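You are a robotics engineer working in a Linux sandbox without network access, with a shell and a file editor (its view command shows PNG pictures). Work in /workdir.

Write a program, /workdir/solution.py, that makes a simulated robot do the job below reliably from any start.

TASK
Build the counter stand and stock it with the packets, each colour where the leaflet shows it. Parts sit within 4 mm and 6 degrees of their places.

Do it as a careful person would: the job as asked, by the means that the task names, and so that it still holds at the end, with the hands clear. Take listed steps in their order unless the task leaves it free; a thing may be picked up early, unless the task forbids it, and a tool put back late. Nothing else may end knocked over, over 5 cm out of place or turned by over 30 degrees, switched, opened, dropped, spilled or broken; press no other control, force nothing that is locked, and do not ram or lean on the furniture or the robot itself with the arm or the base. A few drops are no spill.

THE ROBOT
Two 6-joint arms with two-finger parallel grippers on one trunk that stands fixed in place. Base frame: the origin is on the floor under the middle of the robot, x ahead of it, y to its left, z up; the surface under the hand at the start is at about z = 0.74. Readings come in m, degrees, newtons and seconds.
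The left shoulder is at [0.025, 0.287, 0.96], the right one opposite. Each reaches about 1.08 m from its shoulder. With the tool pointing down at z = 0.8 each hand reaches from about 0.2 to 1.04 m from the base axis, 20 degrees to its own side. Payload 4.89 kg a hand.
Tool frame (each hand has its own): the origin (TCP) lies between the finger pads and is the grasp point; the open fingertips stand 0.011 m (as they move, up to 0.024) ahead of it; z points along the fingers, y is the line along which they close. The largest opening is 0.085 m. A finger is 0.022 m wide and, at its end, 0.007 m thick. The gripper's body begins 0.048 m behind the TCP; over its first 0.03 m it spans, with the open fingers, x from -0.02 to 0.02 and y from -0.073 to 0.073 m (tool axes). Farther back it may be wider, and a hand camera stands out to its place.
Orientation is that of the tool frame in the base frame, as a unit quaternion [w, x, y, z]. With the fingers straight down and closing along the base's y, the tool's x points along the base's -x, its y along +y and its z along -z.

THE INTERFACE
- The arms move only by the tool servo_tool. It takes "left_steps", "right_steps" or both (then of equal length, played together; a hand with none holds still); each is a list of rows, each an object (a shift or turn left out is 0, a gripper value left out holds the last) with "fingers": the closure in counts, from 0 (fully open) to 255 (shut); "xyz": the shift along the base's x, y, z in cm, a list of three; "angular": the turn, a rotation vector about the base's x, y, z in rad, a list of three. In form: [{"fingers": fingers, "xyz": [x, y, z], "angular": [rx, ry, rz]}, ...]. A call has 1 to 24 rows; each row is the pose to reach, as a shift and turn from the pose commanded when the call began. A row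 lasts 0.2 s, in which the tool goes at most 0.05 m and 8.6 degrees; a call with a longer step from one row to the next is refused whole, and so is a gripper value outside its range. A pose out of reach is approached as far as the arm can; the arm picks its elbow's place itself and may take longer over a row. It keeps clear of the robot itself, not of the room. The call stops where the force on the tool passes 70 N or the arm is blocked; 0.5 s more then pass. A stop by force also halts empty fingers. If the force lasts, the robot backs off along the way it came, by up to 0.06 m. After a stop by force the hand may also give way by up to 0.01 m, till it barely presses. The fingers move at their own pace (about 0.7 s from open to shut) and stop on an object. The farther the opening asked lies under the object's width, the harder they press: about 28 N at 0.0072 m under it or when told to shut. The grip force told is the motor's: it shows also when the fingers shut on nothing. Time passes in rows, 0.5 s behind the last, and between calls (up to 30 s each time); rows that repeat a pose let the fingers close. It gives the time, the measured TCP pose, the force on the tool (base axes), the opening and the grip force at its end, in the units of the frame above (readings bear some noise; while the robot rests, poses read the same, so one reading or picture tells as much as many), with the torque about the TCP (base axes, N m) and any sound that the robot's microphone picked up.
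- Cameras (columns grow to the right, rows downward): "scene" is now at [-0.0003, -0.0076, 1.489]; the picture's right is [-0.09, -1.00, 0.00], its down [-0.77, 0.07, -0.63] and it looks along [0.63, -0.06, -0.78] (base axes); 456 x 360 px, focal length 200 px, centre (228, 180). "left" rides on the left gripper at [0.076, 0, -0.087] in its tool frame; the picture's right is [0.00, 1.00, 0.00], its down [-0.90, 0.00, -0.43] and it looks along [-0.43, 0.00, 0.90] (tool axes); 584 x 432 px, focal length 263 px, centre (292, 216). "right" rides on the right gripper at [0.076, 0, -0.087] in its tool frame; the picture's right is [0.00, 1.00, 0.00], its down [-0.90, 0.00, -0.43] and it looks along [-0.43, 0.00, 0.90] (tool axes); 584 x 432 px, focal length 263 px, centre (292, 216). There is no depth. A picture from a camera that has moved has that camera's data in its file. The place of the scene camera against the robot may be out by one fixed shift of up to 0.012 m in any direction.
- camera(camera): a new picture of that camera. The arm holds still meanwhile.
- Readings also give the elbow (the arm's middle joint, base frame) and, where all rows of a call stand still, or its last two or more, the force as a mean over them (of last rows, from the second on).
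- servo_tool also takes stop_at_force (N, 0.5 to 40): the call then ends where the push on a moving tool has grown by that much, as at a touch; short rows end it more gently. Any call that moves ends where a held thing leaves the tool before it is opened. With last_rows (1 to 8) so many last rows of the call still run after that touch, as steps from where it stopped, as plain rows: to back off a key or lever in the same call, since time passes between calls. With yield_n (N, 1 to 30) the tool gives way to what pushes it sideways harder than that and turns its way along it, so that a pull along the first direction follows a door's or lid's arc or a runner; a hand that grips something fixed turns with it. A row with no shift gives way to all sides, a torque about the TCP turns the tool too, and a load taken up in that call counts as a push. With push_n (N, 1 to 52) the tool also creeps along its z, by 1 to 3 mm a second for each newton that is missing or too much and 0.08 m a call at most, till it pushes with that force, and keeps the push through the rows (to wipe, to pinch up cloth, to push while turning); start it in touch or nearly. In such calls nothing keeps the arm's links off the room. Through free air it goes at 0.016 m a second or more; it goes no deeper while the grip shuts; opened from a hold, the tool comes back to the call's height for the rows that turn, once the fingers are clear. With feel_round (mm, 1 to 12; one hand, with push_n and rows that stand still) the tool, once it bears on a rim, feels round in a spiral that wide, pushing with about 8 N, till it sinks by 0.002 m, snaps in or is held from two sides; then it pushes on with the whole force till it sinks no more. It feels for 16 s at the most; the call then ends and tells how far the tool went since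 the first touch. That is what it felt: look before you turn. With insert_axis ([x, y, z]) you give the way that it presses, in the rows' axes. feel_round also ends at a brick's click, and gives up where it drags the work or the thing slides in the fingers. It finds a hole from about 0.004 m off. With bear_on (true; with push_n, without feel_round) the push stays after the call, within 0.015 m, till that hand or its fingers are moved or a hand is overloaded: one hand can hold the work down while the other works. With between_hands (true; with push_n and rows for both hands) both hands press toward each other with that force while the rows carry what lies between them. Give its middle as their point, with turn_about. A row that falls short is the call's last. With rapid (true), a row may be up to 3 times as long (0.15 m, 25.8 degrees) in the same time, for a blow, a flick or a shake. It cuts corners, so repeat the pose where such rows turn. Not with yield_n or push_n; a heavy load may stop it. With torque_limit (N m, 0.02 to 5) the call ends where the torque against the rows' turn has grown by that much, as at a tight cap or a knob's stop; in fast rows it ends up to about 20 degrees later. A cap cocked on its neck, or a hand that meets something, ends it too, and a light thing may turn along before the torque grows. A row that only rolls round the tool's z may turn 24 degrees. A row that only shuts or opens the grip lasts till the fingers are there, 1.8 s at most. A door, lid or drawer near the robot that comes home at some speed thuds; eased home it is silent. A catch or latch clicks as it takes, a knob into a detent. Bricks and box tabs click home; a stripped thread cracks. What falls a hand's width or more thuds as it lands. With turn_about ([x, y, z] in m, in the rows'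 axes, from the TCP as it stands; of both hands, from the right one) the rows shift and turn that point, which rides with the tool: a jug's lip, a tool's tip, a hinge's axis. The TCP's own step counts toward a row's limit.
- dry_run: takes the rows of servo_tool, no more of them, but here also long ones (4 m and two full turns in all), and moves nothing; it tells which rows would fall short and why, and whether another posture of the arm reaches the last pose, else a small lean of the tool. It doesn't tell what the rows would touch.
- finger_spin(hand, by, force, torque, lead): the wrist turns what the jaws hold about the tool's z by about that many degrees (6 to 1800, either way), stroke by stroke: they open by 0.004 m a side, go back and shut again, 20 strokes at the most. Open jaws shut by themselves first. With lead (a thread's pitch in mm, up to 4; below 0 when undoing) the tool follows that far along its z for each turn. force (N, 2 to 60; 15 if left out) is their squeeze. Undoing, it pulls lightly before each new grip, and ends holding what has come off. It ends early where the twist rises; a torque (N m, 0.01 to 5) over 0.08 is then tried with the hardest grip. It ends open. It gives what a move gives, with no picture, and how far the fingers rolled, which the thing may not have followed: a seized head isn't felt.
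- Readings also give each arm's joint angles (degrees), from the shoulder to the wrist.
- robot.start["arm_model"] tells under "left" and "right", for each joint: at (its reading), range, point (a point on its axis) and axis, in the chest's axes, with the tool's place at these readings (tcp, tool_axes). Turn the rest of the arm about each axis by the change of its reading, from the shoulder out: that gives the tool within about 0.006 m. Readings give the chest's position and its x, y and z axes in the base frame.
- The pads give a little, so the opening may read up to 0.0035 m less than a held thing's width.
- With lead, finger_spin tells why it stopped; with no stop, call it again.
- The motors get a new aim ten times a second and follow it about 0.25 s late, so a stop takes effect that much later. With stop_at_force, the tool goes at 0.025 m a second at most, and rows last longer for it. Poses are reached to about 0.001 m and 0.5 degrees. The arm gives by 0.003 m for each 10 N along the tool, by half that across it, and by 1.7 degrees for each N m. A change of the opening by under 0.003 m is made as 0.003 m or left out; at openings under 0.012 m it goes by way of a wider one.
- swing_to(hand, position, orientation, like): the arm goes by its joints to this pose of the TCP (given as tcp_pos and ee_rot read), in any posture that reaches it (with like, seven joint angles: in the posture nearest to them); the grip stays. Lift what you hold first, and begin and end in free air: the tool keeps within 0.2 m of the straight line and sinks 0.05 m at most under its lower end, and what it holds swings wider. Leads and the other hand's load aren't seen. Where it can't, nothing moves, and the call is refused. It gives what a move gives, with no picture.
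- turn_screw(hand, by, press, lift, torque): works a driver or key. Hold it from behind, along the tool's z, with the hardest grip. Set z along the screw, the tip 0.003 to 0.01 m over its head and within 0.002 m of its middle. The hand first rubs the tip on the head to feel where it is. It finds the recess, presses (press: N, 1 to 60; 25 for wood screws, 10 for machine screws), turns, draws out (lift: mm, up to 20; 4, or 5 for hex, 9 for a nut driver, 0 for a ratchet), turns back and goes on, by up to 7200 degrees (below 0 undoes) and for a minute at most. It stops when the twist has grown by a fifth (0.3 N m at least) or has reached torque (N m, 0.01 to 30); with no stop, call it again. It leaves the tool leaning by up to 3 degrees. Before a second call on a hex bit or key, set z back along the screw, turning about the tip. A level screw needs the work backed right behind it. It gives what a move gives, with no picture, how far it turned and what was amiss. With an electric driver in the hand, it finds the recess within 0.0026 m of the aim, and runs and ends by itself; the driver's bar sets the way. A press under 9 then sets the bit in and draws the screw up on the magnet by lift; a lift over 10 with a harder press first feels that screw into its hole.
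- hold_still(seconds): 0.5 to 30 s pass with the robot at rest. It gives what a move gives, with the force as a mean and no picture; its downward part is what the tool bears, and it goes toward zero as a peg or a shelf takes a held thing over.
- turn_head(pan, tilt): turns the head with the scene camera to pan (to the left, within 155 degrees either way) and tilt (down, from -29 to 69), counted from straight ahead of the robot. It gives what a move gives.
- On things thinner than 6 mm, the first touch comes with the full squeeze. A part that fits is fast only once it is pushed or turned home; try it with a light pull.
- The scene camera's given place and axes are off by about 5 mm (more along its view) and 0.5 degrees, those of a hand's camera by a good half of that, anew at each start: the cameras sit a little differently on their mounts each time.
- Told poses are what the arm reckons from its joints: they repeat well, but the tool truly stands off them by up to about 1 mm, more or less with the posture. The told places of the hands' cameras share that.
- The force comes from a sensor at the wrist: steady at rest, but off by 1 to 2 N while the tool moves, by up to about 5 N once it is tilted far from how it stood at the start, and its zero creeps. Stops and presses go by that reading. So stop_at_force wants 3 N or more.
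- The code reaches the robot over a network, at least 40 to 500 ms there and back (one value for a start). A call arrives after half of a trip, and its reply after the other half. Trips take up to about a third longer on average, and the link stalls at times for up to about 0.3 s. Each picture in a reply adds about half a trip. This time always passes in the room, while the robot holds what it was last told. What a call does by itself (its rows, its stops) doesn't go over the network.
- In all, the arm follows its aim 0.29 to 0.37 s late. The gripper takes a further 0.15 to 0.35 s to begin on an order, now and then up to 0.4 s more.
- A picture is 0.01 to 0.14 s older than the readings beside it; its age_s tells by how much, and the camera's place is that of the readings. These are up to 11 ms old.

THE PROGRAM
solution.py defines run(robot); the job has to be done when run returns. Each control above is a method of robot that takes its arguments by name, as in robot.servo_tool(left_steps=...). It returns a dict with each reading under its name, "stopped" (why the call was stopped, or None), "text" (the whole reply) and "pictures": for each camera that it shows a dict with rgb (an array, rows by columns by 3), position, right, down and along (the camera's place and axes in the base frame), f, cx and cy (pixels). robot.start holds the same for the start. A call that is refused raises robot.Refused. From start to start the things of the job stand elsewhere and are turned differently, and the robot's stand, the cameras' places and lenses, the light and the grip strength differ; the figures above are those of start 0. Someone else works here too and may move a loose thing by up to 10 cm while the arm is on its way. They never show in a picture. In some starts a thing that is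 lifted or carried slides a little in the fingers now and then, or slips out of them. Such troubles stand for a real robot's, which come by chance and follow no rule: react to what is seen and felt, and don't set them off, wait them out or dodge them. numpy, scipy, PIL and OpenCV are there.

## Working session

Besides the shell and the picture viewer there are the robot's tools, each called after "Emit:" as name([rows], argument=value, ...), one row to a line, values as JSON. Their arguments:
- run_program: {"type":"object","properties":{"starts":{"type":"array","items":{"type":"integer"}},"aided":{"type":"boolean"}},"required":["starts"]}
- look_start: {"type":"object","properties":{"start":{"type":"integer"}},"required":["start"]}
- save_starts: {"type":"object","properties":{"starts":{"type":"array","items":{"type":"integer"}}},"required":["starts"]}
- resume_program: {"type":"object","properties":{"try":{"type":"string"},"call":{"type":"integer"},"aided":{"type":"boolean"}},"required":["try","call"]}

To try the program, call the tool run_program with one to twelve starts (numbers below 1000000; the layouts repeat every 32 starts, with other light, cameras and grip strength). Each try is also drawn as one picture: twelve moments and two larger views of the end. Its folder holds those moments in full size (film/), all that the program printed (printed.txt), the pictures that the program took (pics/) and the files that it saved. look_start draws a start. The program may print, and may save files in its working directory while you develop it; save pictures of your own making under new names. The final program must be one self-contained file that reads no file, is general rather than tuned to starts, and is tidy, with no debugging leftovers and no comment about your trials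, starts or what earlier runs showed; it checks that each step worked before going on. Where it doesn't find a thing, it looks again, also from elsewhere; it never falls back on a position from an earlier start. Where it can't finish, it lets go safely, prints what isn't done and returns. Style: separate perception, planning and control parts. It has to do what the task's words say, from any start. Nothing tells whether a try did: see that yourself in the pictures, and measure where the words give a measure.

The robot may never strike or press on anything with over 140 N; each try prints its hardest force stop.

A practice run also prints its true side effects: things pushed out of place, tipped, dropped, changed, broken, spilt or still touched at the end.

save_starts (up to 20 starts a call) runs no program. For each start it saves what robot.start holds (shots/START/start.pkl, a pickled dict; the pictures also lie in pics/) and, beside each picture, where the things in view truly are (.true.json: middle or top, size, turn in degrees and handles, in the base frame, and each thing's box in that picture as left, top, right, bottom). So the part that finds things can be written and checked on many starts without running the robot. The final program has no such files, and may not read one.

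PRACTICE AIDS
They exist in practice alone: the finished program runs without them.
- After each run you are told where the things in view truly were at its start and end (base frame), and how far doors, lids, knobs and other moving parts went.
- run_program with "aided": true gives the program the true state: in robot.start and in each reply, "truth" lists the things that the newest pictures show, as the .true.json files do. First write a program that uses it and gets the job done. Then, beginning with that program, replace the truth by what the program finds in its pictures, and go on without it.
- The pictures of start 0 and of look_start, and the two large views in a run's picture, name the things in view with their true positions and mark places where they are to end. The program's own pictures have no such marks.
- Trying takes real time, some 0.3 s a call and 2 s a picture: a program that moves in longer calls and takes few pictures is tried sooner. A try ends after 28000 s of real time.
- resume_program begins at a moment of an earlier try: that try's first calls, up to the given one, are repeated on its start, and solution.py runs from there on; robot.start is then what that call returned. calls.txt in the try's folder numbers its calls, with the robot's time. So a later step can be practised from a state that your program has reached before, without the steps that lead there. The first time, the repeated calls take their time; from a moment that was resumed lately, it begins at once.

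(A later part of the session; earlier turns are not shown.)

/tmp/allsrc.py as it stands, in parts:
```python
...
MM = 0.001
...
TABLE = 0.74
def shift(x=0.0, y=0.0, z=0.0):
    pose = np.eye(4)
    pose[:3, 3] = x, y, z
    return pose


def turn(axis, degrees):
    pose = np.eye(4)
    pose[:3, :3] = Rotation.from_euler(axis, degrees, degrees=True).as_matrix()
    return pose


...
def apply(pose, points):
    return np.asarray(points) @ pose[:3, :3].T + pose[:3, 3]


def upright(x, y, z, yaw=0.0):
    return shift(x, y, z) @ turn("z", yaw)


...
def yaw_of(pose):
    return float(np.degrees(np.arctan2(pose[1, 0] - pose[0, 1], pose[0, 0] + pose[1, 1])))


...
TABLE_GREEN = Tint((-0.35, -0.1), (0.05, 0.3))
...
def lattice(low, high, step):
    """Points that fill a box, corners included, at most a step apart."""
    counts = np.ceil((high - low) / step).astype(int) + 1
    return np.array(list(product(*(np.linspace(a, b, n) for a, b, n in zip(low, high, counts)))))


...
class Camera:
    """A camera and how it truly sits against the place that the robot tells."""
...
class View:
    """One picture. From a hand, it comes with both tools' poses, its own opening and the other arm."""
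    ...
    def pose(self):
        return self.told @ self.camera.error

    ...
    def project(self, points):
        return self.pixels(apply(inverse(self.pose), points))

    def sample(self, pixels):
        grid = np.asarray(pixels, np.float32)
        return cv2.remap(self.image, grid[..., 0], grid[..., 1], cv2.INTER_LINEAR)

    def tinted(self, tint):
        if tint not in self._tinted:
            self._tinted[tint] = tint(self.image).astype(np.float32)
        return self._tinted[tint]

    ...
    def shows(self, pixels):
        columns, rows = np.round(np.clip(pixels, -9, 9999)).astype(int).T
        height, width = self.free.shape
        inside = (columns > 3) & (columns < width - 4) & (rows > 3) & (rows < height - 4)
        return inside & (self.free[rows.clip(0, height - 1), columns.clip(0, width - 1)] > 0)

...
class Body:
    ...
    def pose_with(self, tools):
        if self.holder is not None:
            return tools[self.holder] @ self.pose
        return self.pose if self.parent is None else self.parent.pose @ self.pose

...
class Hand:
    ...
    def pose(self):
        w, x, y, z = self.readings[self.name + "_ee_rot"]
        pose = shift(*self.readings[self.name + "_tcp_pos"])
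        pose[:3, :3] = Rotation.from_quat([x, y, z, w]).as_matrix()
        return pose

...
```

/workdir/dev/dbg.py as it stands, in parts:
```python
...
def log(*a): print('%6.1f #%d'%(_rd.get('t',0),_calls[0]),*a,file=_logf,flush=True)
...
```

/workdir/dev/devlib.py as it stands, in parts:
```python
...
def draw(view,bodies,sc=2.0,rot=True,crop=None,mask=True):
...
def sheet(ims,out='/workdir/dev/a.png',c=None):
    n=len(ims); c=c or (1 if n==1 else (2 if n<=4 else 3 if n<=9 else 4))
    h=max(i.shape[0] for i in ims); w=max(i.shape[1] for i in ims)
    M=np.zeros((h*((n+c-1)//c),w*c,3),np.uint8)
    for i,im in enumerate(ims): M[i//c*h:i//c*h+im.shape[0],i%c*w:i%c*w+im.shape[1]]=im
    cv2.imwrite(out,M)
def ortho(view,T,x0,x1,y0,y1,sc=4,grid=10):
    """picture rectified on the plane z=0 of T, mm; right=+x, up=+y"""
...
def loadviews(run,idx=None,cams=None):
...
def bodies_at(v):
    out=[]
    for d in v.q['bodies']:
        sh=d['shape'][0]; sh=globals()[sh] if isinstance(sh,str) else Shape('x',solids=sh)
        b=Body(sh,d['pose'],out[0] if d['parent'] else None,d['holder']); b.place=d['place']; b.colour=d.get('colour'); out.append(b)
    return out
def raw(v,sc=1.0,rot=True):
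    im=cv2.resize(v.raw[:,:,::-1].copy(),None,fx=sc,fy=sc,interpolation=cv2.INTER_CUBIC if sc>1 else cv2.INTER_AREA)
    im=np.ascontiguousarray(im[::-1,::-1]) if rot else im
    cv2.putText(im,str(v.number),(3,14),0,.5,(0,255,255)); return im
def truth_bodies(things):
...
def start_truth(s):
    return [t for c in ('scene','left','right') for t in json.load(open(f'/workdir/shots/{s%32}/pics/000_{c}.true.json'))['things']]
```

View /workdir/dev/a.png

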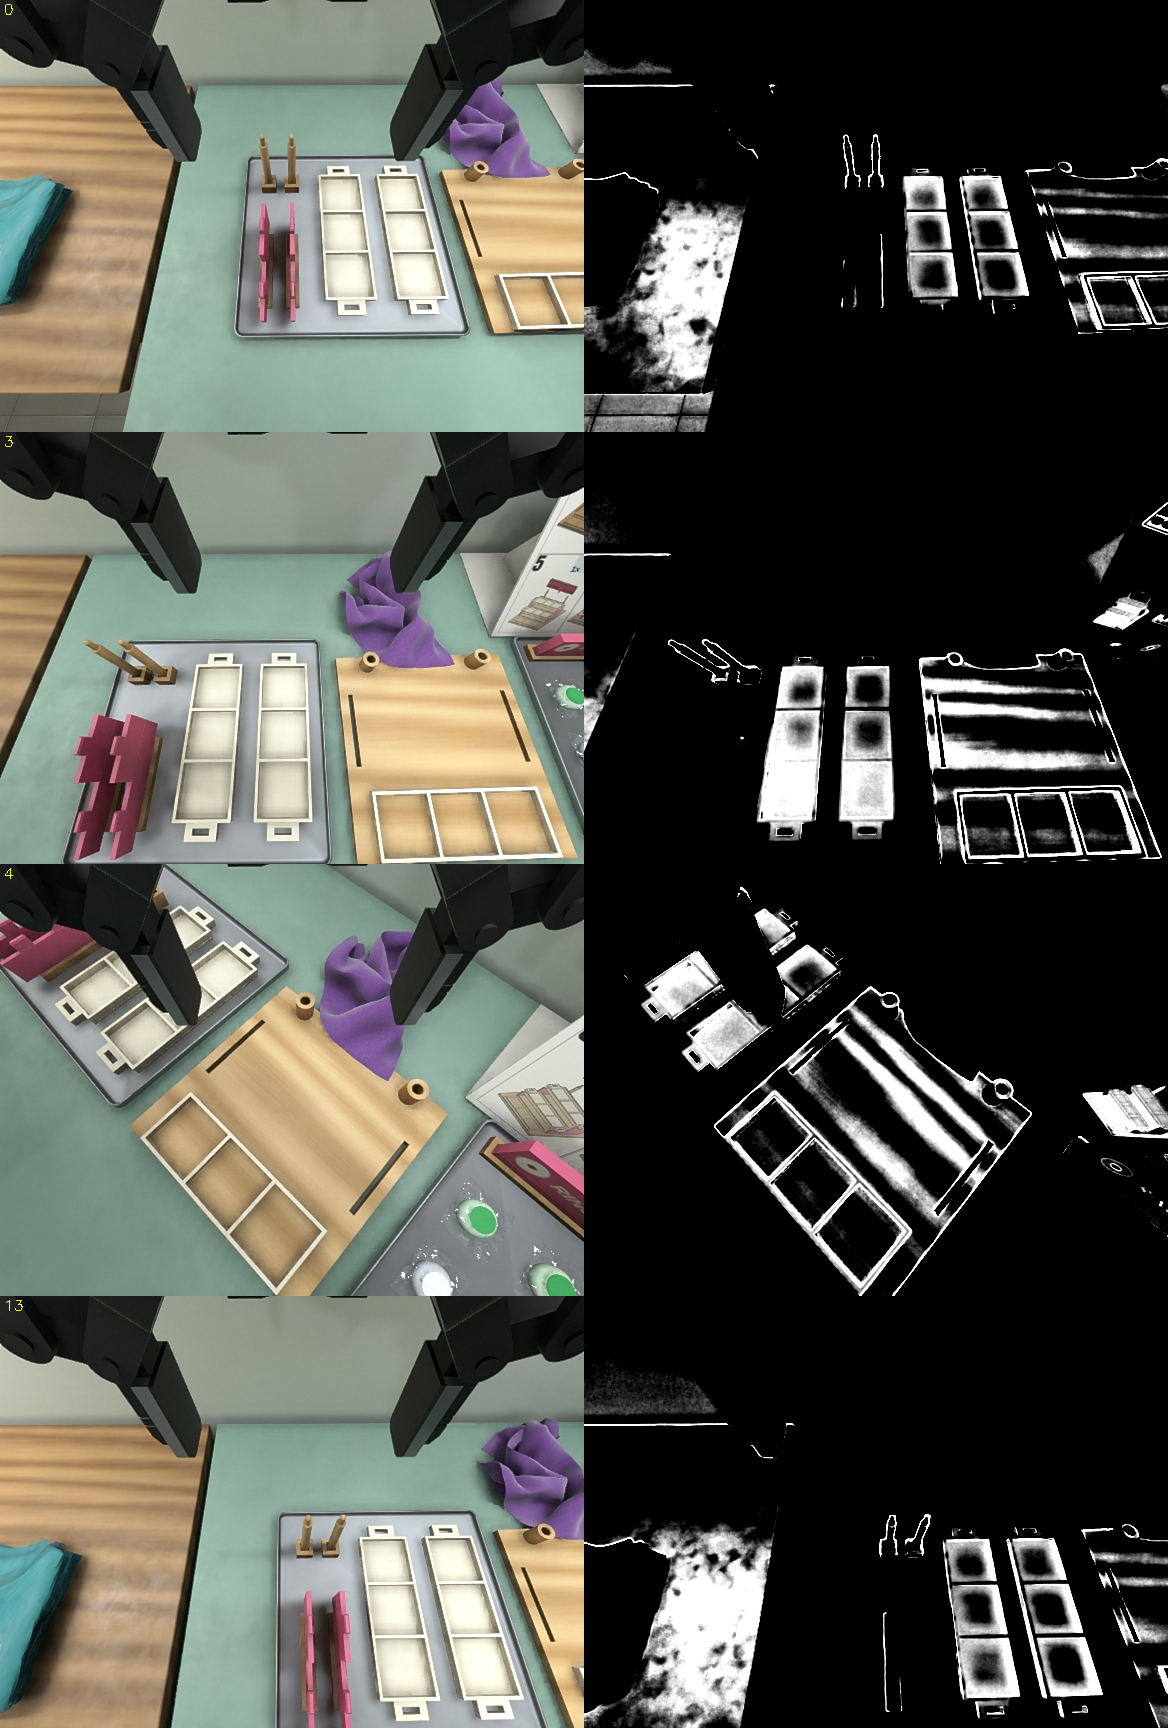

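```bash
cd /workdir; cat > /tmp/a.py <<'E'
exec(open('/workdir/dev/devlib.py').read())
import matplotlib
E
python3 /tmp/a.py 2>&1 | tail -1
cat > /tmp/a.py <<'E'
exec(open('/workdir/dev/devlib.py').read())
def uw(c):
    l=np.log(c+6); return l[...,0]-l[...,1], l[...,1]-l[...,2], c.max(-1)
for r in ['012:35','012:40','012:41','012:49','012:54','012:60','013:14','013:33']:
    V,c=loadviews(r,[0,1,2,3])
    T=truth_bodies(start_truth(int(r.split(':')[1])))
    for i in (0,3):
        v=V[i]; P=[];Q=[];R=[]
        for b in T['shelf']:
            for y in (-70,0,70):
                P+=list(apply(b.pose,lattice(np.array([-25,y-25,1])*MM,np.array([25,y+25,1])*MM,.005)))
            Q+=list(apply(b.pose,np.array([[x,y,0] for x in(-30,30) for y in (-140,140)])*MM))
        out=[]
        for X in (P,Q):
            px=v.project(np.array(X)); px=px[v.shows(px)]
            col=v.sample(px[None])[0]; u,w,m=uw(col)
            out.append('u %s w %s m %s'%(np.percentile(u,[5,50,95]).round(2),np.percentile(w,[5,50,95]).round(2),np.percentile(m,[5,50,95]).round()))
        print(r,i,' | '.join(out))
E
python3 /tmp/a.py
```

```text
ModuleNotFoundError: No module named 'matplotlib'
012:35 0 u [0.02 0.03 0.05] w [0.08 0.1  0.12] m [221. 241. 254.] | u [-0.01 -0.01 -0.  ] w [-0.01  0.    0.01] m [166. 215. 220.]
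012:35 3 u [-0.    0.04  0.05] w [0.06 0.11 0.13] m [222. 248. 255.] | u [-0.01 -0.01 -0.  ] w [-0.    0.    0.01] m [145. 171. 212.]
012:40 0 u [0.06 0.07 0.08] w [0.16 0.17 0.18] m [180. 204. 218.] | u [-0.03  0.01  0.01] w [0.04 0.05 0.08] m [122. 156. 167.]
012:40 3 u [0.06 0.07 0.08] w [0.15 0.17 0.18] m [181. 204. 218.] | u [-0.06  0.01  0.03] w [0.04 0.05 0.11] m [120. 139. 156.]
012:41 0 u [0.07 0.09 0.1 ] w [0.14 0.16 0.17] m [190. 213. 224.] | u [0.03 0.03 0.04] w [0.04 0.04 0.05] m [150. 165. 173.]
012:41 3 u [0.07 0.09 0.11] w [0.14 0.16 0.18] m [182. 211. 226.] | u [0.03 0.04 0.05] w [0.04 0.05 0.05] m [130. 143. 162.]
012:49 0 u [0.04 0.06 0.07] w [0.1  0.12 0.13] m [219. 245. 255.] | u [0.   0.01 0.01] w [0.   0.01 0.01] m [172. 197. 200.]
012:49 3 u [0.05 0.07 0.08] w [0.1  0.13 0.14] m [187. 230. 249.] | u [0.01 0.01 0.03] w [0.01 0.01 0.02] m [139. 156. 171.]
012:54 0 u [-0.    0.    0.06] w [0.08 0.14 0.16] m [240. 255. 255.] | u [0.   0.01 0.01] w [0.03 0.03 0.04] m [185. 217. 227.]
012:54 3 u [0.04 0.07 0.07] w [0.15 0.16 0.17] m [181. 226. 255.] | u [0.   0.01 0.01] w [0.04 0.04 0.05] m [152. 162. 180.]
012:60 0 u [0.01 0.03 0.05] w [0.07 0.11 0.15] m [229. 249. 254.] | u [-0.01 -0.    0.  ] w [0.03 0.03 0.04] m [173. 208. 218.]
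012:60 3 u [0.01 0.04 0.06] w [0.07 0.12 0.15] m [214. 234. 240.] | u [-0.01  0.    0.01] w [0.03 0.04 0.04] m [155. 168. 194.]
013:14 0 u [0.04 0.05 0.06] w [0.13 0.14 0.15] m [196. 227. 243.] | u [-0.02 -0.01 -0.01] w [0.01 0.01 0.02] m [148. 167. 173.]
013:14 3 u [0.05 0.06 0.07] w [0.13 0.14 0.16] m [167. 199. 219.] | u [-0.01 -0.    0.  ] w [0.01 0.02 0.03] m [144. 147. 150.]
013:33 0 u [-0.    0.01  0.02] w [0.05 0.08 0.1 ] m [199. 246. 255.] | u [-0.04 -0.04 -0.03] w [-0.03 -0.02  0.02] m [179. 210. 217.]
013:33 3 u [-0.    0.01  0.02] w [0.07 0.1  0.11] m [180. 229. 251.] | u [-0.05 -0.04 -0.03] w [-0.02 -0.02 -0.01] m [163. 174. 188.]
```

```bash
cd /workdir; cat > /tmp/a.py <<'E'
exec(open('/workdir/dev/devlib.py').read())
def uw(c):
    l=np.log(c+6); return l[...,0]-l[...,1], l[...,1]-l[...,2], c.max(-1)
for r in ['012:35','012:40','012:41','012:49','012:54','012:60','013:14','013:33']:
    V,c=loadviews(r,[0,1,2,3])
    s=''
    for i in (0,3,1,2):
        v=V[i]
        m=(v.tinted(TABLE_GREEN)>.5)&(v.free>0)
        u,w,b=uw(v.image[m]); s+=' | %.3f %.3f %3.0f (%.2f)'%(np.median(u),np.median(w),np.median(b),m.mean())
    print(r,s)
for s in range(32):
    st=pickle.load(open(f'/workdir/shots/{s}/start.pkl','rb')); o=''
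    for c in ('scene','left','right'):
        v=View(Camera(c),st['pictures'][c]); m=(v.tinted(TABLE_GREEN)>.5)
        u,w,b=uw(v.image[m]); o+=' | %.3f %.3f %3.0f (%.2f)'%(np.median(u),np.median(w),np.median(b),m.mean())
    print(s,o)
E
python3 /tmp/a.py
```

```text
012:35  | -0.157 0.108 163 (0.29) | -0.161 0.111 157 (0.29) | -0.150 0.117 190 (0.26) | -0.147 0.115 191 (0.33)
012:40  | -0.131 0.158 149 (0.29) | -0.131 0.158 146 (0.33) | -0.154 0.154 144 (0.35) | -0.157 0.160 131 (0.33)
012:41  | -0.116 0.161 135 (0.19) | -0.117 0.164 132 (0.20) | -0.174 0.142 115 (0.28) | -0.172 0.140 132 (0.34)
012:49  | -0.130 0.120 166 (0.28) | -0.132 0.123 152 (0.20) | -0.133 0.160 140 (0.19) | -0.135 0.160 135 (0.33)
012:54  | -0.146 0.156 174 (0.27) | -0.149 0.164 151 (0.19) | -0.192 0.126 158 (0.17) | -0.193 0.127 147 (0.32)
012:60  | -0.139 0.141 185 (0.29) | -0.138 0.142 166 (0.27) | -0.110 0.201 139 (0.09) | -0.109 0.205 159 (0.10)
013:14  | -0.150 0.130 161 (0.28) | -0.153 0.132 141 (0.19) | -0.167 0.124 126 (0.16) | -0.171 0.133 109 (0.33)
013:33  | -0.186 0.089 179 (0.29) | -0.185 0.090 169 (0.19) | -0.218 0.076 127 (0.16) | -0.220 0.076 129 (0.32)
0  | -0.124 0.166 138 (0.13) | -0.126 0.180 153 (0.41) | -0.120 0.202 133 (0.29)
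1  | -0.125 0.167 132 (0.11) | -0.119 0.161 142 (0.22) | -0.156 0.166 175 (0.45)
2  | -0.138 0.162 167 (0.12) | -0.153 0.157 153 (0.52) | -0.139 0.182 140 (0.43)
3  | -0.113 0.189 167 (0.06) | -0.145 0.176 156 (0.49) | -0.116 0.225 162 (0.32)
4  | -0.131 0.172 164 (0.15) | -0.117 0.197 142 (0.13) | -0.149 0.195 145 (0.37)
5  | -0.136 0.128 189 (0.15) | -0.113 0.140 182 (0.14) | -0.152 0.124 153 (0.37)
6  | -0.133 0.089 144 (0.14) | -0.137 0.126 137 (0.41) | -0.152 0.104 109 (0.39)
7  | -0.140 0.144 138 (0.13) | -0.146 0.145 132 (0.27) | -0.194 0.146 102 (0.24)
8  | -0.192 0.115 179 (0.14) | -0.151 0.137 195 (0.22) | -0.152 0.143 137 (0.47)
9  | -0.143 0.133 165 (0.13) | -0.167 0.131 130 (0.49) | -0.161 0.150 132 (0.57)
10  | -0.130 0.117 177 (0.13) | -0.126 0.107 195 (0.30) | -0.106 0.181 134 (0.04)
11  | -0.115 0.132 177 (0.08) | -0.161 0.121 166 (0.37) | -0.185 0.128 155 (0.35)
12  | -0.125 0.169 177 (0.09) | -0.140 0.166 160 (0.57) | -0.162 0.192 123 (0.34)
13  | -0.166 0.098 165 (0.11) | -0.144 0.123 144 (0.25) | -0.151 0.145 123 (0.31)
14  | -0.164 0.114 157 (0.12) | -0.150 0.132 146 (0.32) | -0.172 0.138 114 (0.36)
15  | -0.137 0.147 163 (0.20) | -0.118 0.147 155 (0.28) | -0.159 0.144 129 (0.33)
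16  | -0.160 0.152 155 (0.16) | -0.115 0.182 117 (0.15) | -0.186 0.157 125 (0.20)
17  | -0.149 0.104 154 (0.13) | -0.152 0.116 147 (0.54) | -0.172 0.095 149 (0.45)
18  | -0.163 0.148 154 (0.16) | -0.166 0.131 151 (0.38) | -0.169 0.159 150 (0.50)
19  | -0.148 0.199 129 (0.17) | -0.130 0.223 154 (0.27) | -0.119 0.243 120 (0.27)
20  | -0.153 0.162 150 (0.17) | -0.139 0.182 135 (0.38) | -0.111 0.208 121 (0.15)
21  | -0.119 0.207 132 (0.11) | -0.140 0.169 152 (0.47) | -0.159 0.179 107 (0.39)
22  | -0.152 0.120 155 (0.16) | -0.156 0.151 146 (0.22) | -0.176 0.158 103 (0.18)
23  | -0.157 0.092 162 (0.12) | -0.119 0.127 145 (0.14) | -0.134 0.144 141 (0.45)
24  | -0.119 0.101 179 (0.11) | -0.166 0.112 162 (0.37) | -0.158 0.117 141 (0.25)
25  | -0.145 0.160 137 (0.18) | -0.177 0.146 145 (0.23) | -0.144 0.181 136 (0.38)
26  | -0.171 0.118 181 (0.20) | -0.145 0.146 200 (0.31) | -0.200 0.134 148 (0.24)
27  | -0.119 0.165 168 (0.15) | -0.112 0.187 139 (0.16) | -0.172 0.180 129 (0.39)
28  | -0.183 0.141 173 (0.17) | -0.144 0.163 170 (0.41) | -0.149 0.159 156 (0.58)
29  | -0.118 0.179 132 (0.07) | -0.143 0.183 162 (0.43) | -0.149 0.141 123 (0.38)
30  | -0.144 0.187 144 (0.13) | -0.122 0.190 131 (0.32) | -0.148 0.182 116 (0.28)
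31  | -0.176 0.119 224 (0.13) | -0.106 0.176 178 (0.04) | -0.157 0.123 136 (0.41)
```

```bash
cd /workdir; python3 - <<'E'
import json
t=json.load(open('shots/14/pics/000_scene.true.json'))
print(t.keys())
for x in t['things']:
    if x['name'] in('shop packet',): print({k:v for k,v in x.items() if k!='box'})
E
cat > /tmp/a.py <<'E'
exec(open('/workdir/dev/devlib.py').read())
ims=[]
for r in ['012:35','012:40','012:41','012:49','012:54','012:60']:
    V,c=loadviews(r)
    print(r,len(V))
    for i in range(5,13):
        if i not in V: continue
        v=V[i]; P=truth_bodies(v.truth)['packet']
        # nearest to the aim
        best=min(P,key=lambda t:np.linalg.norm(v.project(np.array(t['centre']))-[292,300]))
        c0=best['centre']
        T=upright(c0[0],c0[1],best['foot_top_z'][0]+0.0085,best['yaw'])
        ims.append(ortho(v,T,-48,48,-48,48,sc=2,grid=100))
sheet(ims,c=8)
E
python3 /tmp/a.py
```

```text
dict_keys(['time_s', 'things'])
{'name': 'shop packet', 'centre': [0.462, -0.422, 0.749], 'size': [0.058, 0.06, 0.017], 'yaw': 116.0, 'tilt': 0, 'foot_top_z': [0.74, 0.757]}
{'name': 'shop packet', 'centre': [0.729, -0.329, 0.753], 'size': [0.058, 0.06, 0.017], 'yaw': -90.0, 'tilt': 0, 'foot_top_z': [0.744, 0.761]}
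{'name': 'shop packet', 'centre': [0.565, -0.414, 0.753], 'size': [0.058, 0.06, 0.017], 'yaw': -85.0, 'tilt': 0, 'foot_top_z': [0.744, 0.761]}
{'name': 'shop packet', 'centre': [0.647, -0.499, 0.753], 'size': [0.058, 0.06, 0.017], 'yaw': -95.0, 'tilt': 0, 'foot_top_z': [0.744, 0.761]}
{'name': 'shop packet', 'centre': [0.565, -0.329, 0.753], 'size': [0.058, 0.06, 0.017], 'yaw': -90.0, 'tilt': 0, 'foot_top_z': [0.744, 0.761]}
{'name': 'shop packet', 'centre': [0.647, -0.414, 0.753], 'size': [0.058, 0.06, 0.017], 'yaw': -85.0, 'tilt': 0, 'foot_top_z': [0.744, 0.761]}
{'name': 'shop packet', 'centre': [0.729, -0.499, 0.753], 'size': [0.058, 0.06, 0.017], 'yaw': -95.0, 'tilt': 0, 'foot_top_z': [0.744, 0.761]}
{'name': 'shop packet', 'centre': [0.647, -0.329, 0.753], 'size': [0.058, 0.06, 0.017], 'yaw': -90.0, 'tilt': 0, 'foot_top_z': [0.744, 0.761]}
012:35 14
012:40 14
012:41 14
012:49 15
012:54 14
012:60 14
```

View /workdir/dev/a.png

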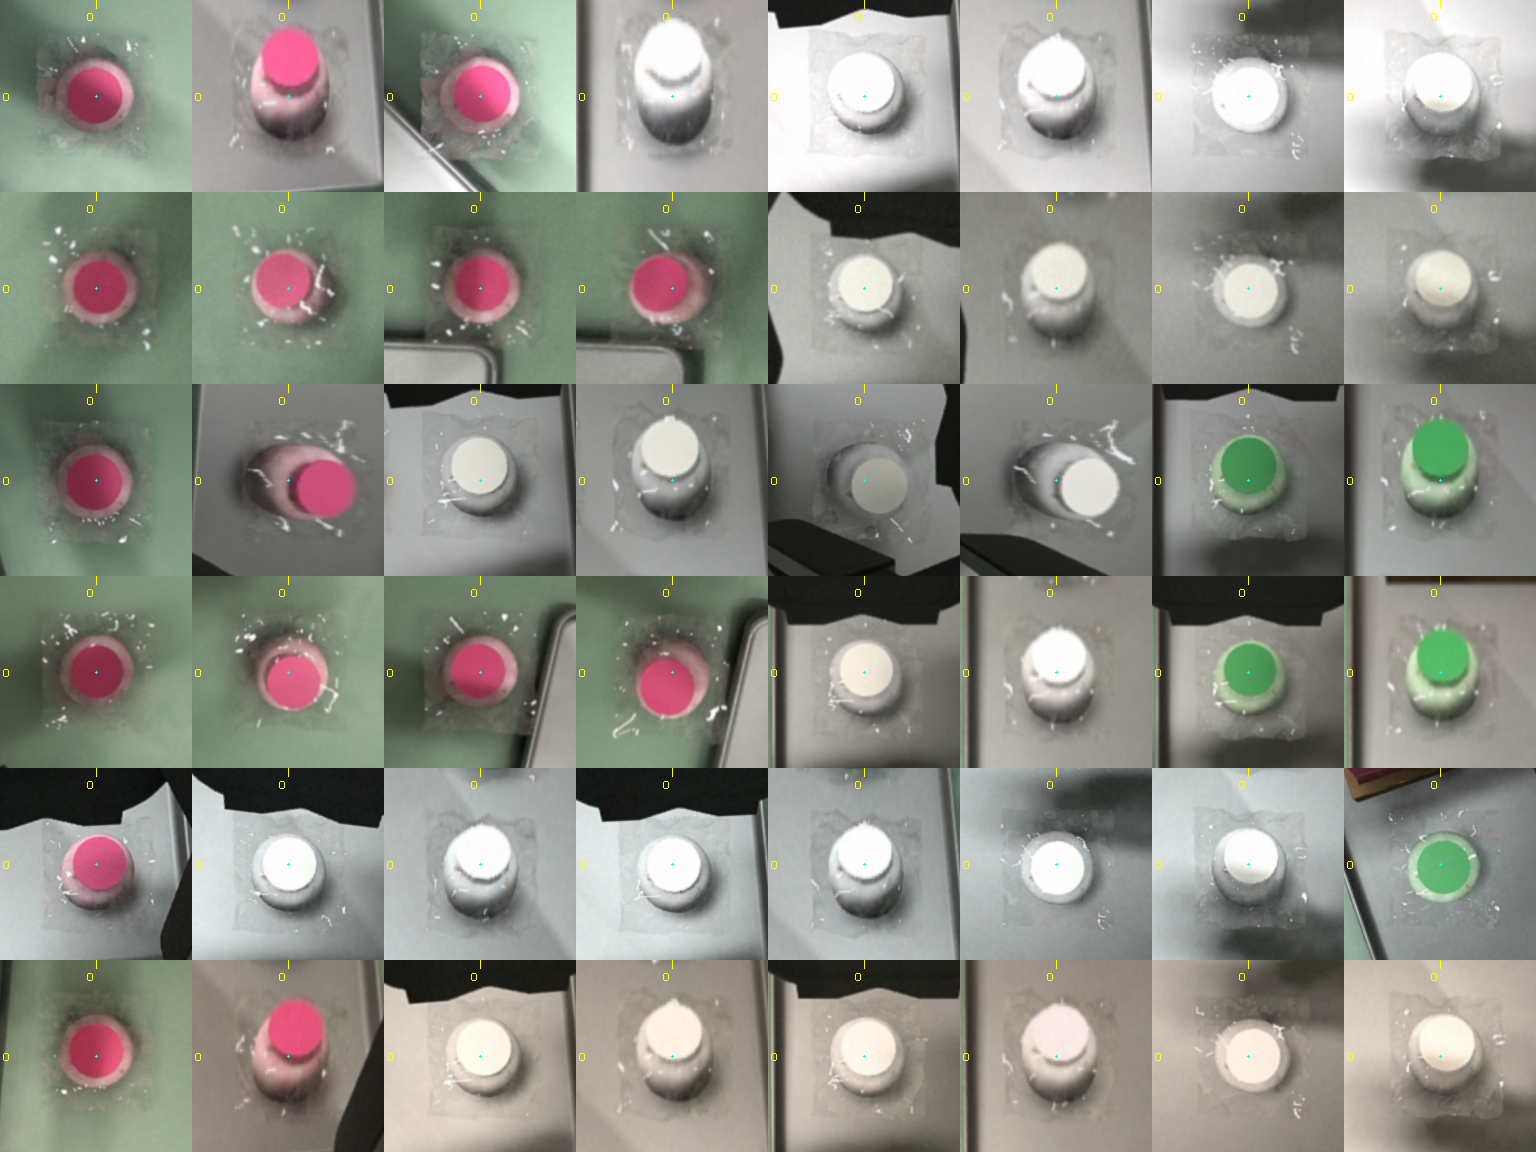

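```bash
cd /workdir; cat > /tmp/a.py <<'E'
exec(open('/workdir/dev/devlib.py').read())
ims=[]
for r in ['012:35','012:40','012:41','012:49','012:54','012:60']:
    V,c=loadviews(r,[4])
    h=truth_bodies(start_truth(int(r.split(':')[1])))['header'][0]
    v=V[4]
    T=shift(*h.pose[:2,3],TABLE)@shift(0.035,-0.04)@turn('y',26)@turn('y',-90)@turn('z',-90)
    ims.append(raw(v,0.8)); ims.append(ortho(v,T,20,230,-10,165,sc=2,grid=20))
    print(r,v.pose[:3,3],h.pose[:3,3], yaw_of(h.pose))
sheet(ims,c=4)
P=[]
for s in range(32):
    T=truth_bodies(start_truth(s)); h=T['header'][0].pose[:3,3] if T['header'] else None
    if h is None: continue
    P+=[np.array(t['centre'])-h for t in T['packet']]
P=np.array(P); print(P.min(0),P.max(0))
E
python3 /tmp/a.py
```

```text
012:35 [ 0.76 -0.43  1.01] [ 0.91 -0.32  0.74] 0.0
012:40 [ 0.81 -0.38  1.01] [ 0.95 -0.27  0.74] 0.0
012:41 [ 0.76 -0.63  1.01] [ 0.91 -0.52  0.74] 0.0
012:49 [ 0.71 -0.43  1.01] [ 0.85 -0.32  0.74] 0.0
012:54 [ 0.6  -0.48  1.01] [ 0.74 -0.36  0.74] 2.0
012:60 [ 0.76 -0.63  1.01] [ 0.91 -0.52  0.74] 0.0
[-0.45 -0.17  0.01] [0.06 0.22 0.01]
```

View /workdir/dev/a.png

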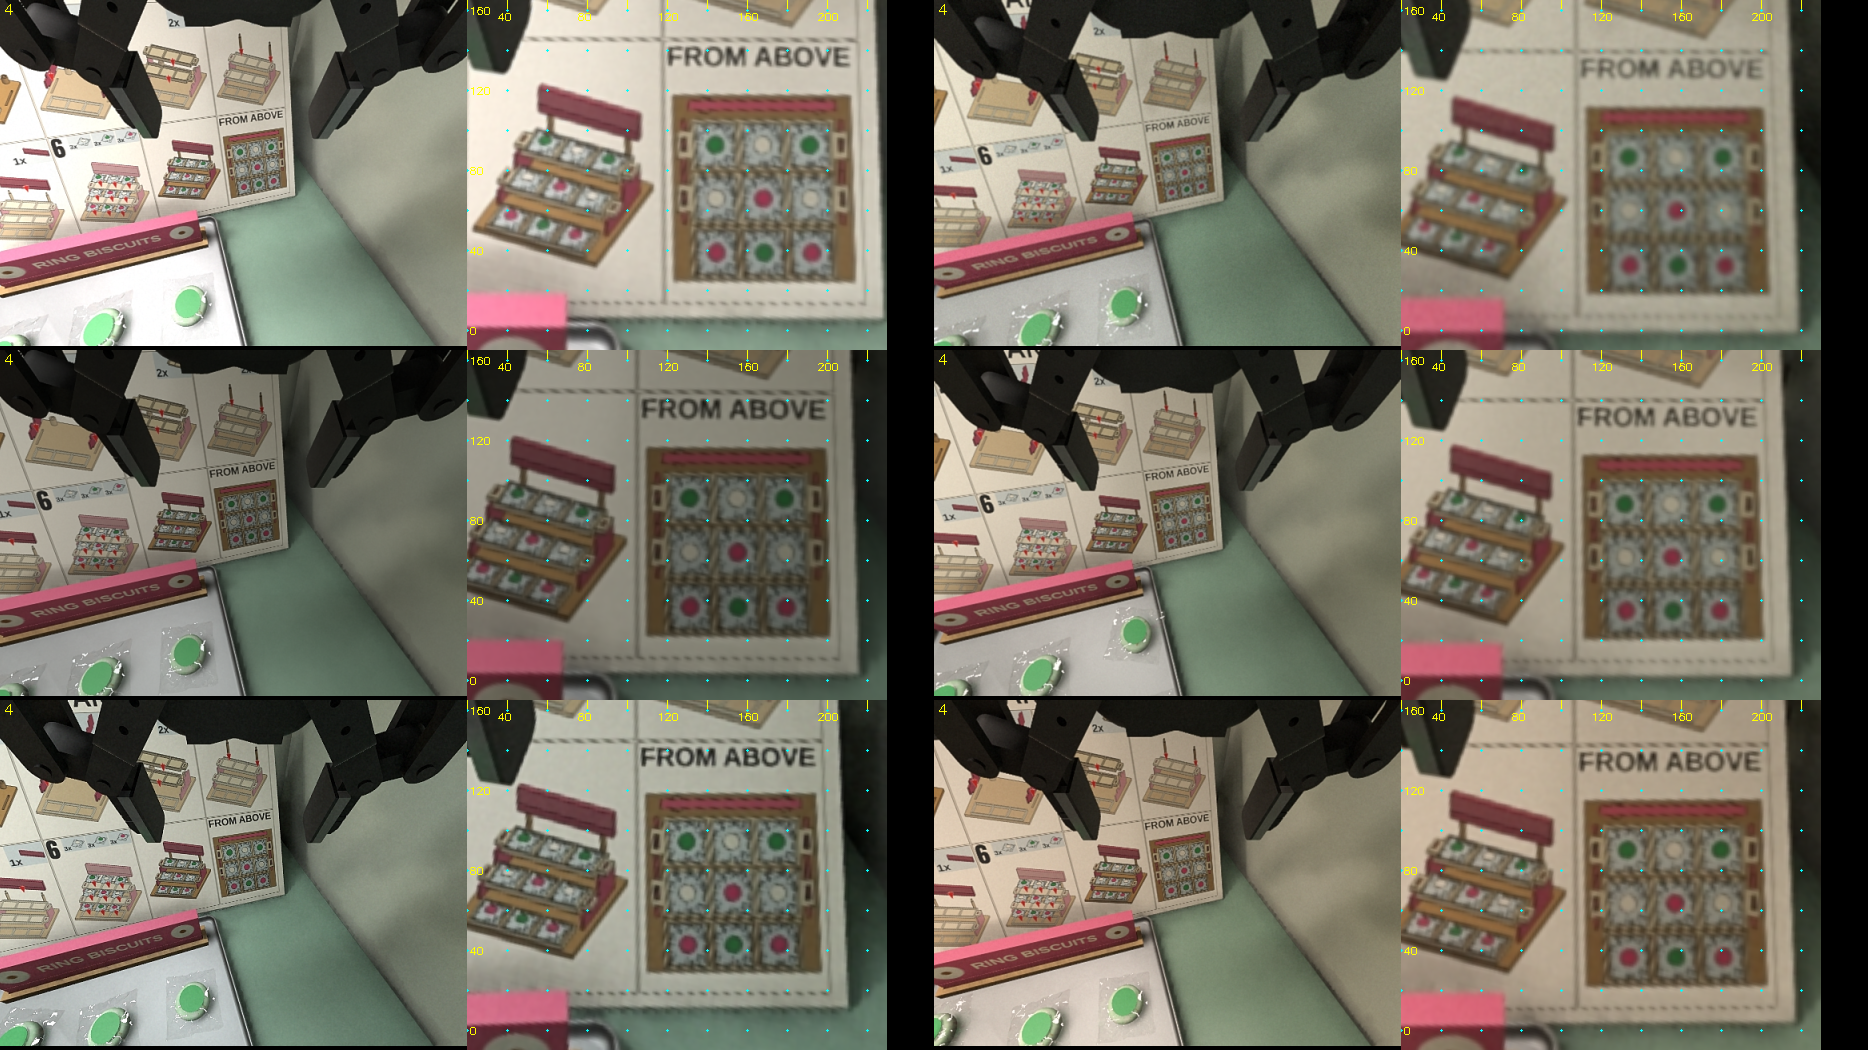

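```bash
cd /workdir; cat > /tmp/a.py <<'E'
exec(open('/workdir/dev/devlib.py').read())
V,c=loadviews('013:14',[33,34,38,44,45,48])
ims=[]
for i in (33,38,44,45):
    v=V[i]; B=bodies_at(v); b=[x for x in B if x.holder][0]
    ims.append(draw(v,B,2.5,crop=(apply(b.pose_with(v.tools),[0,0,0.1 if i!=45 else 0.06]),100)))
v=V[48]; B=bodies_at(v); ims.append(draw(v,B,1.15))
sheet(ims,c=3)
E
python3 /tmp/a.py
```

```text
(no output)
```

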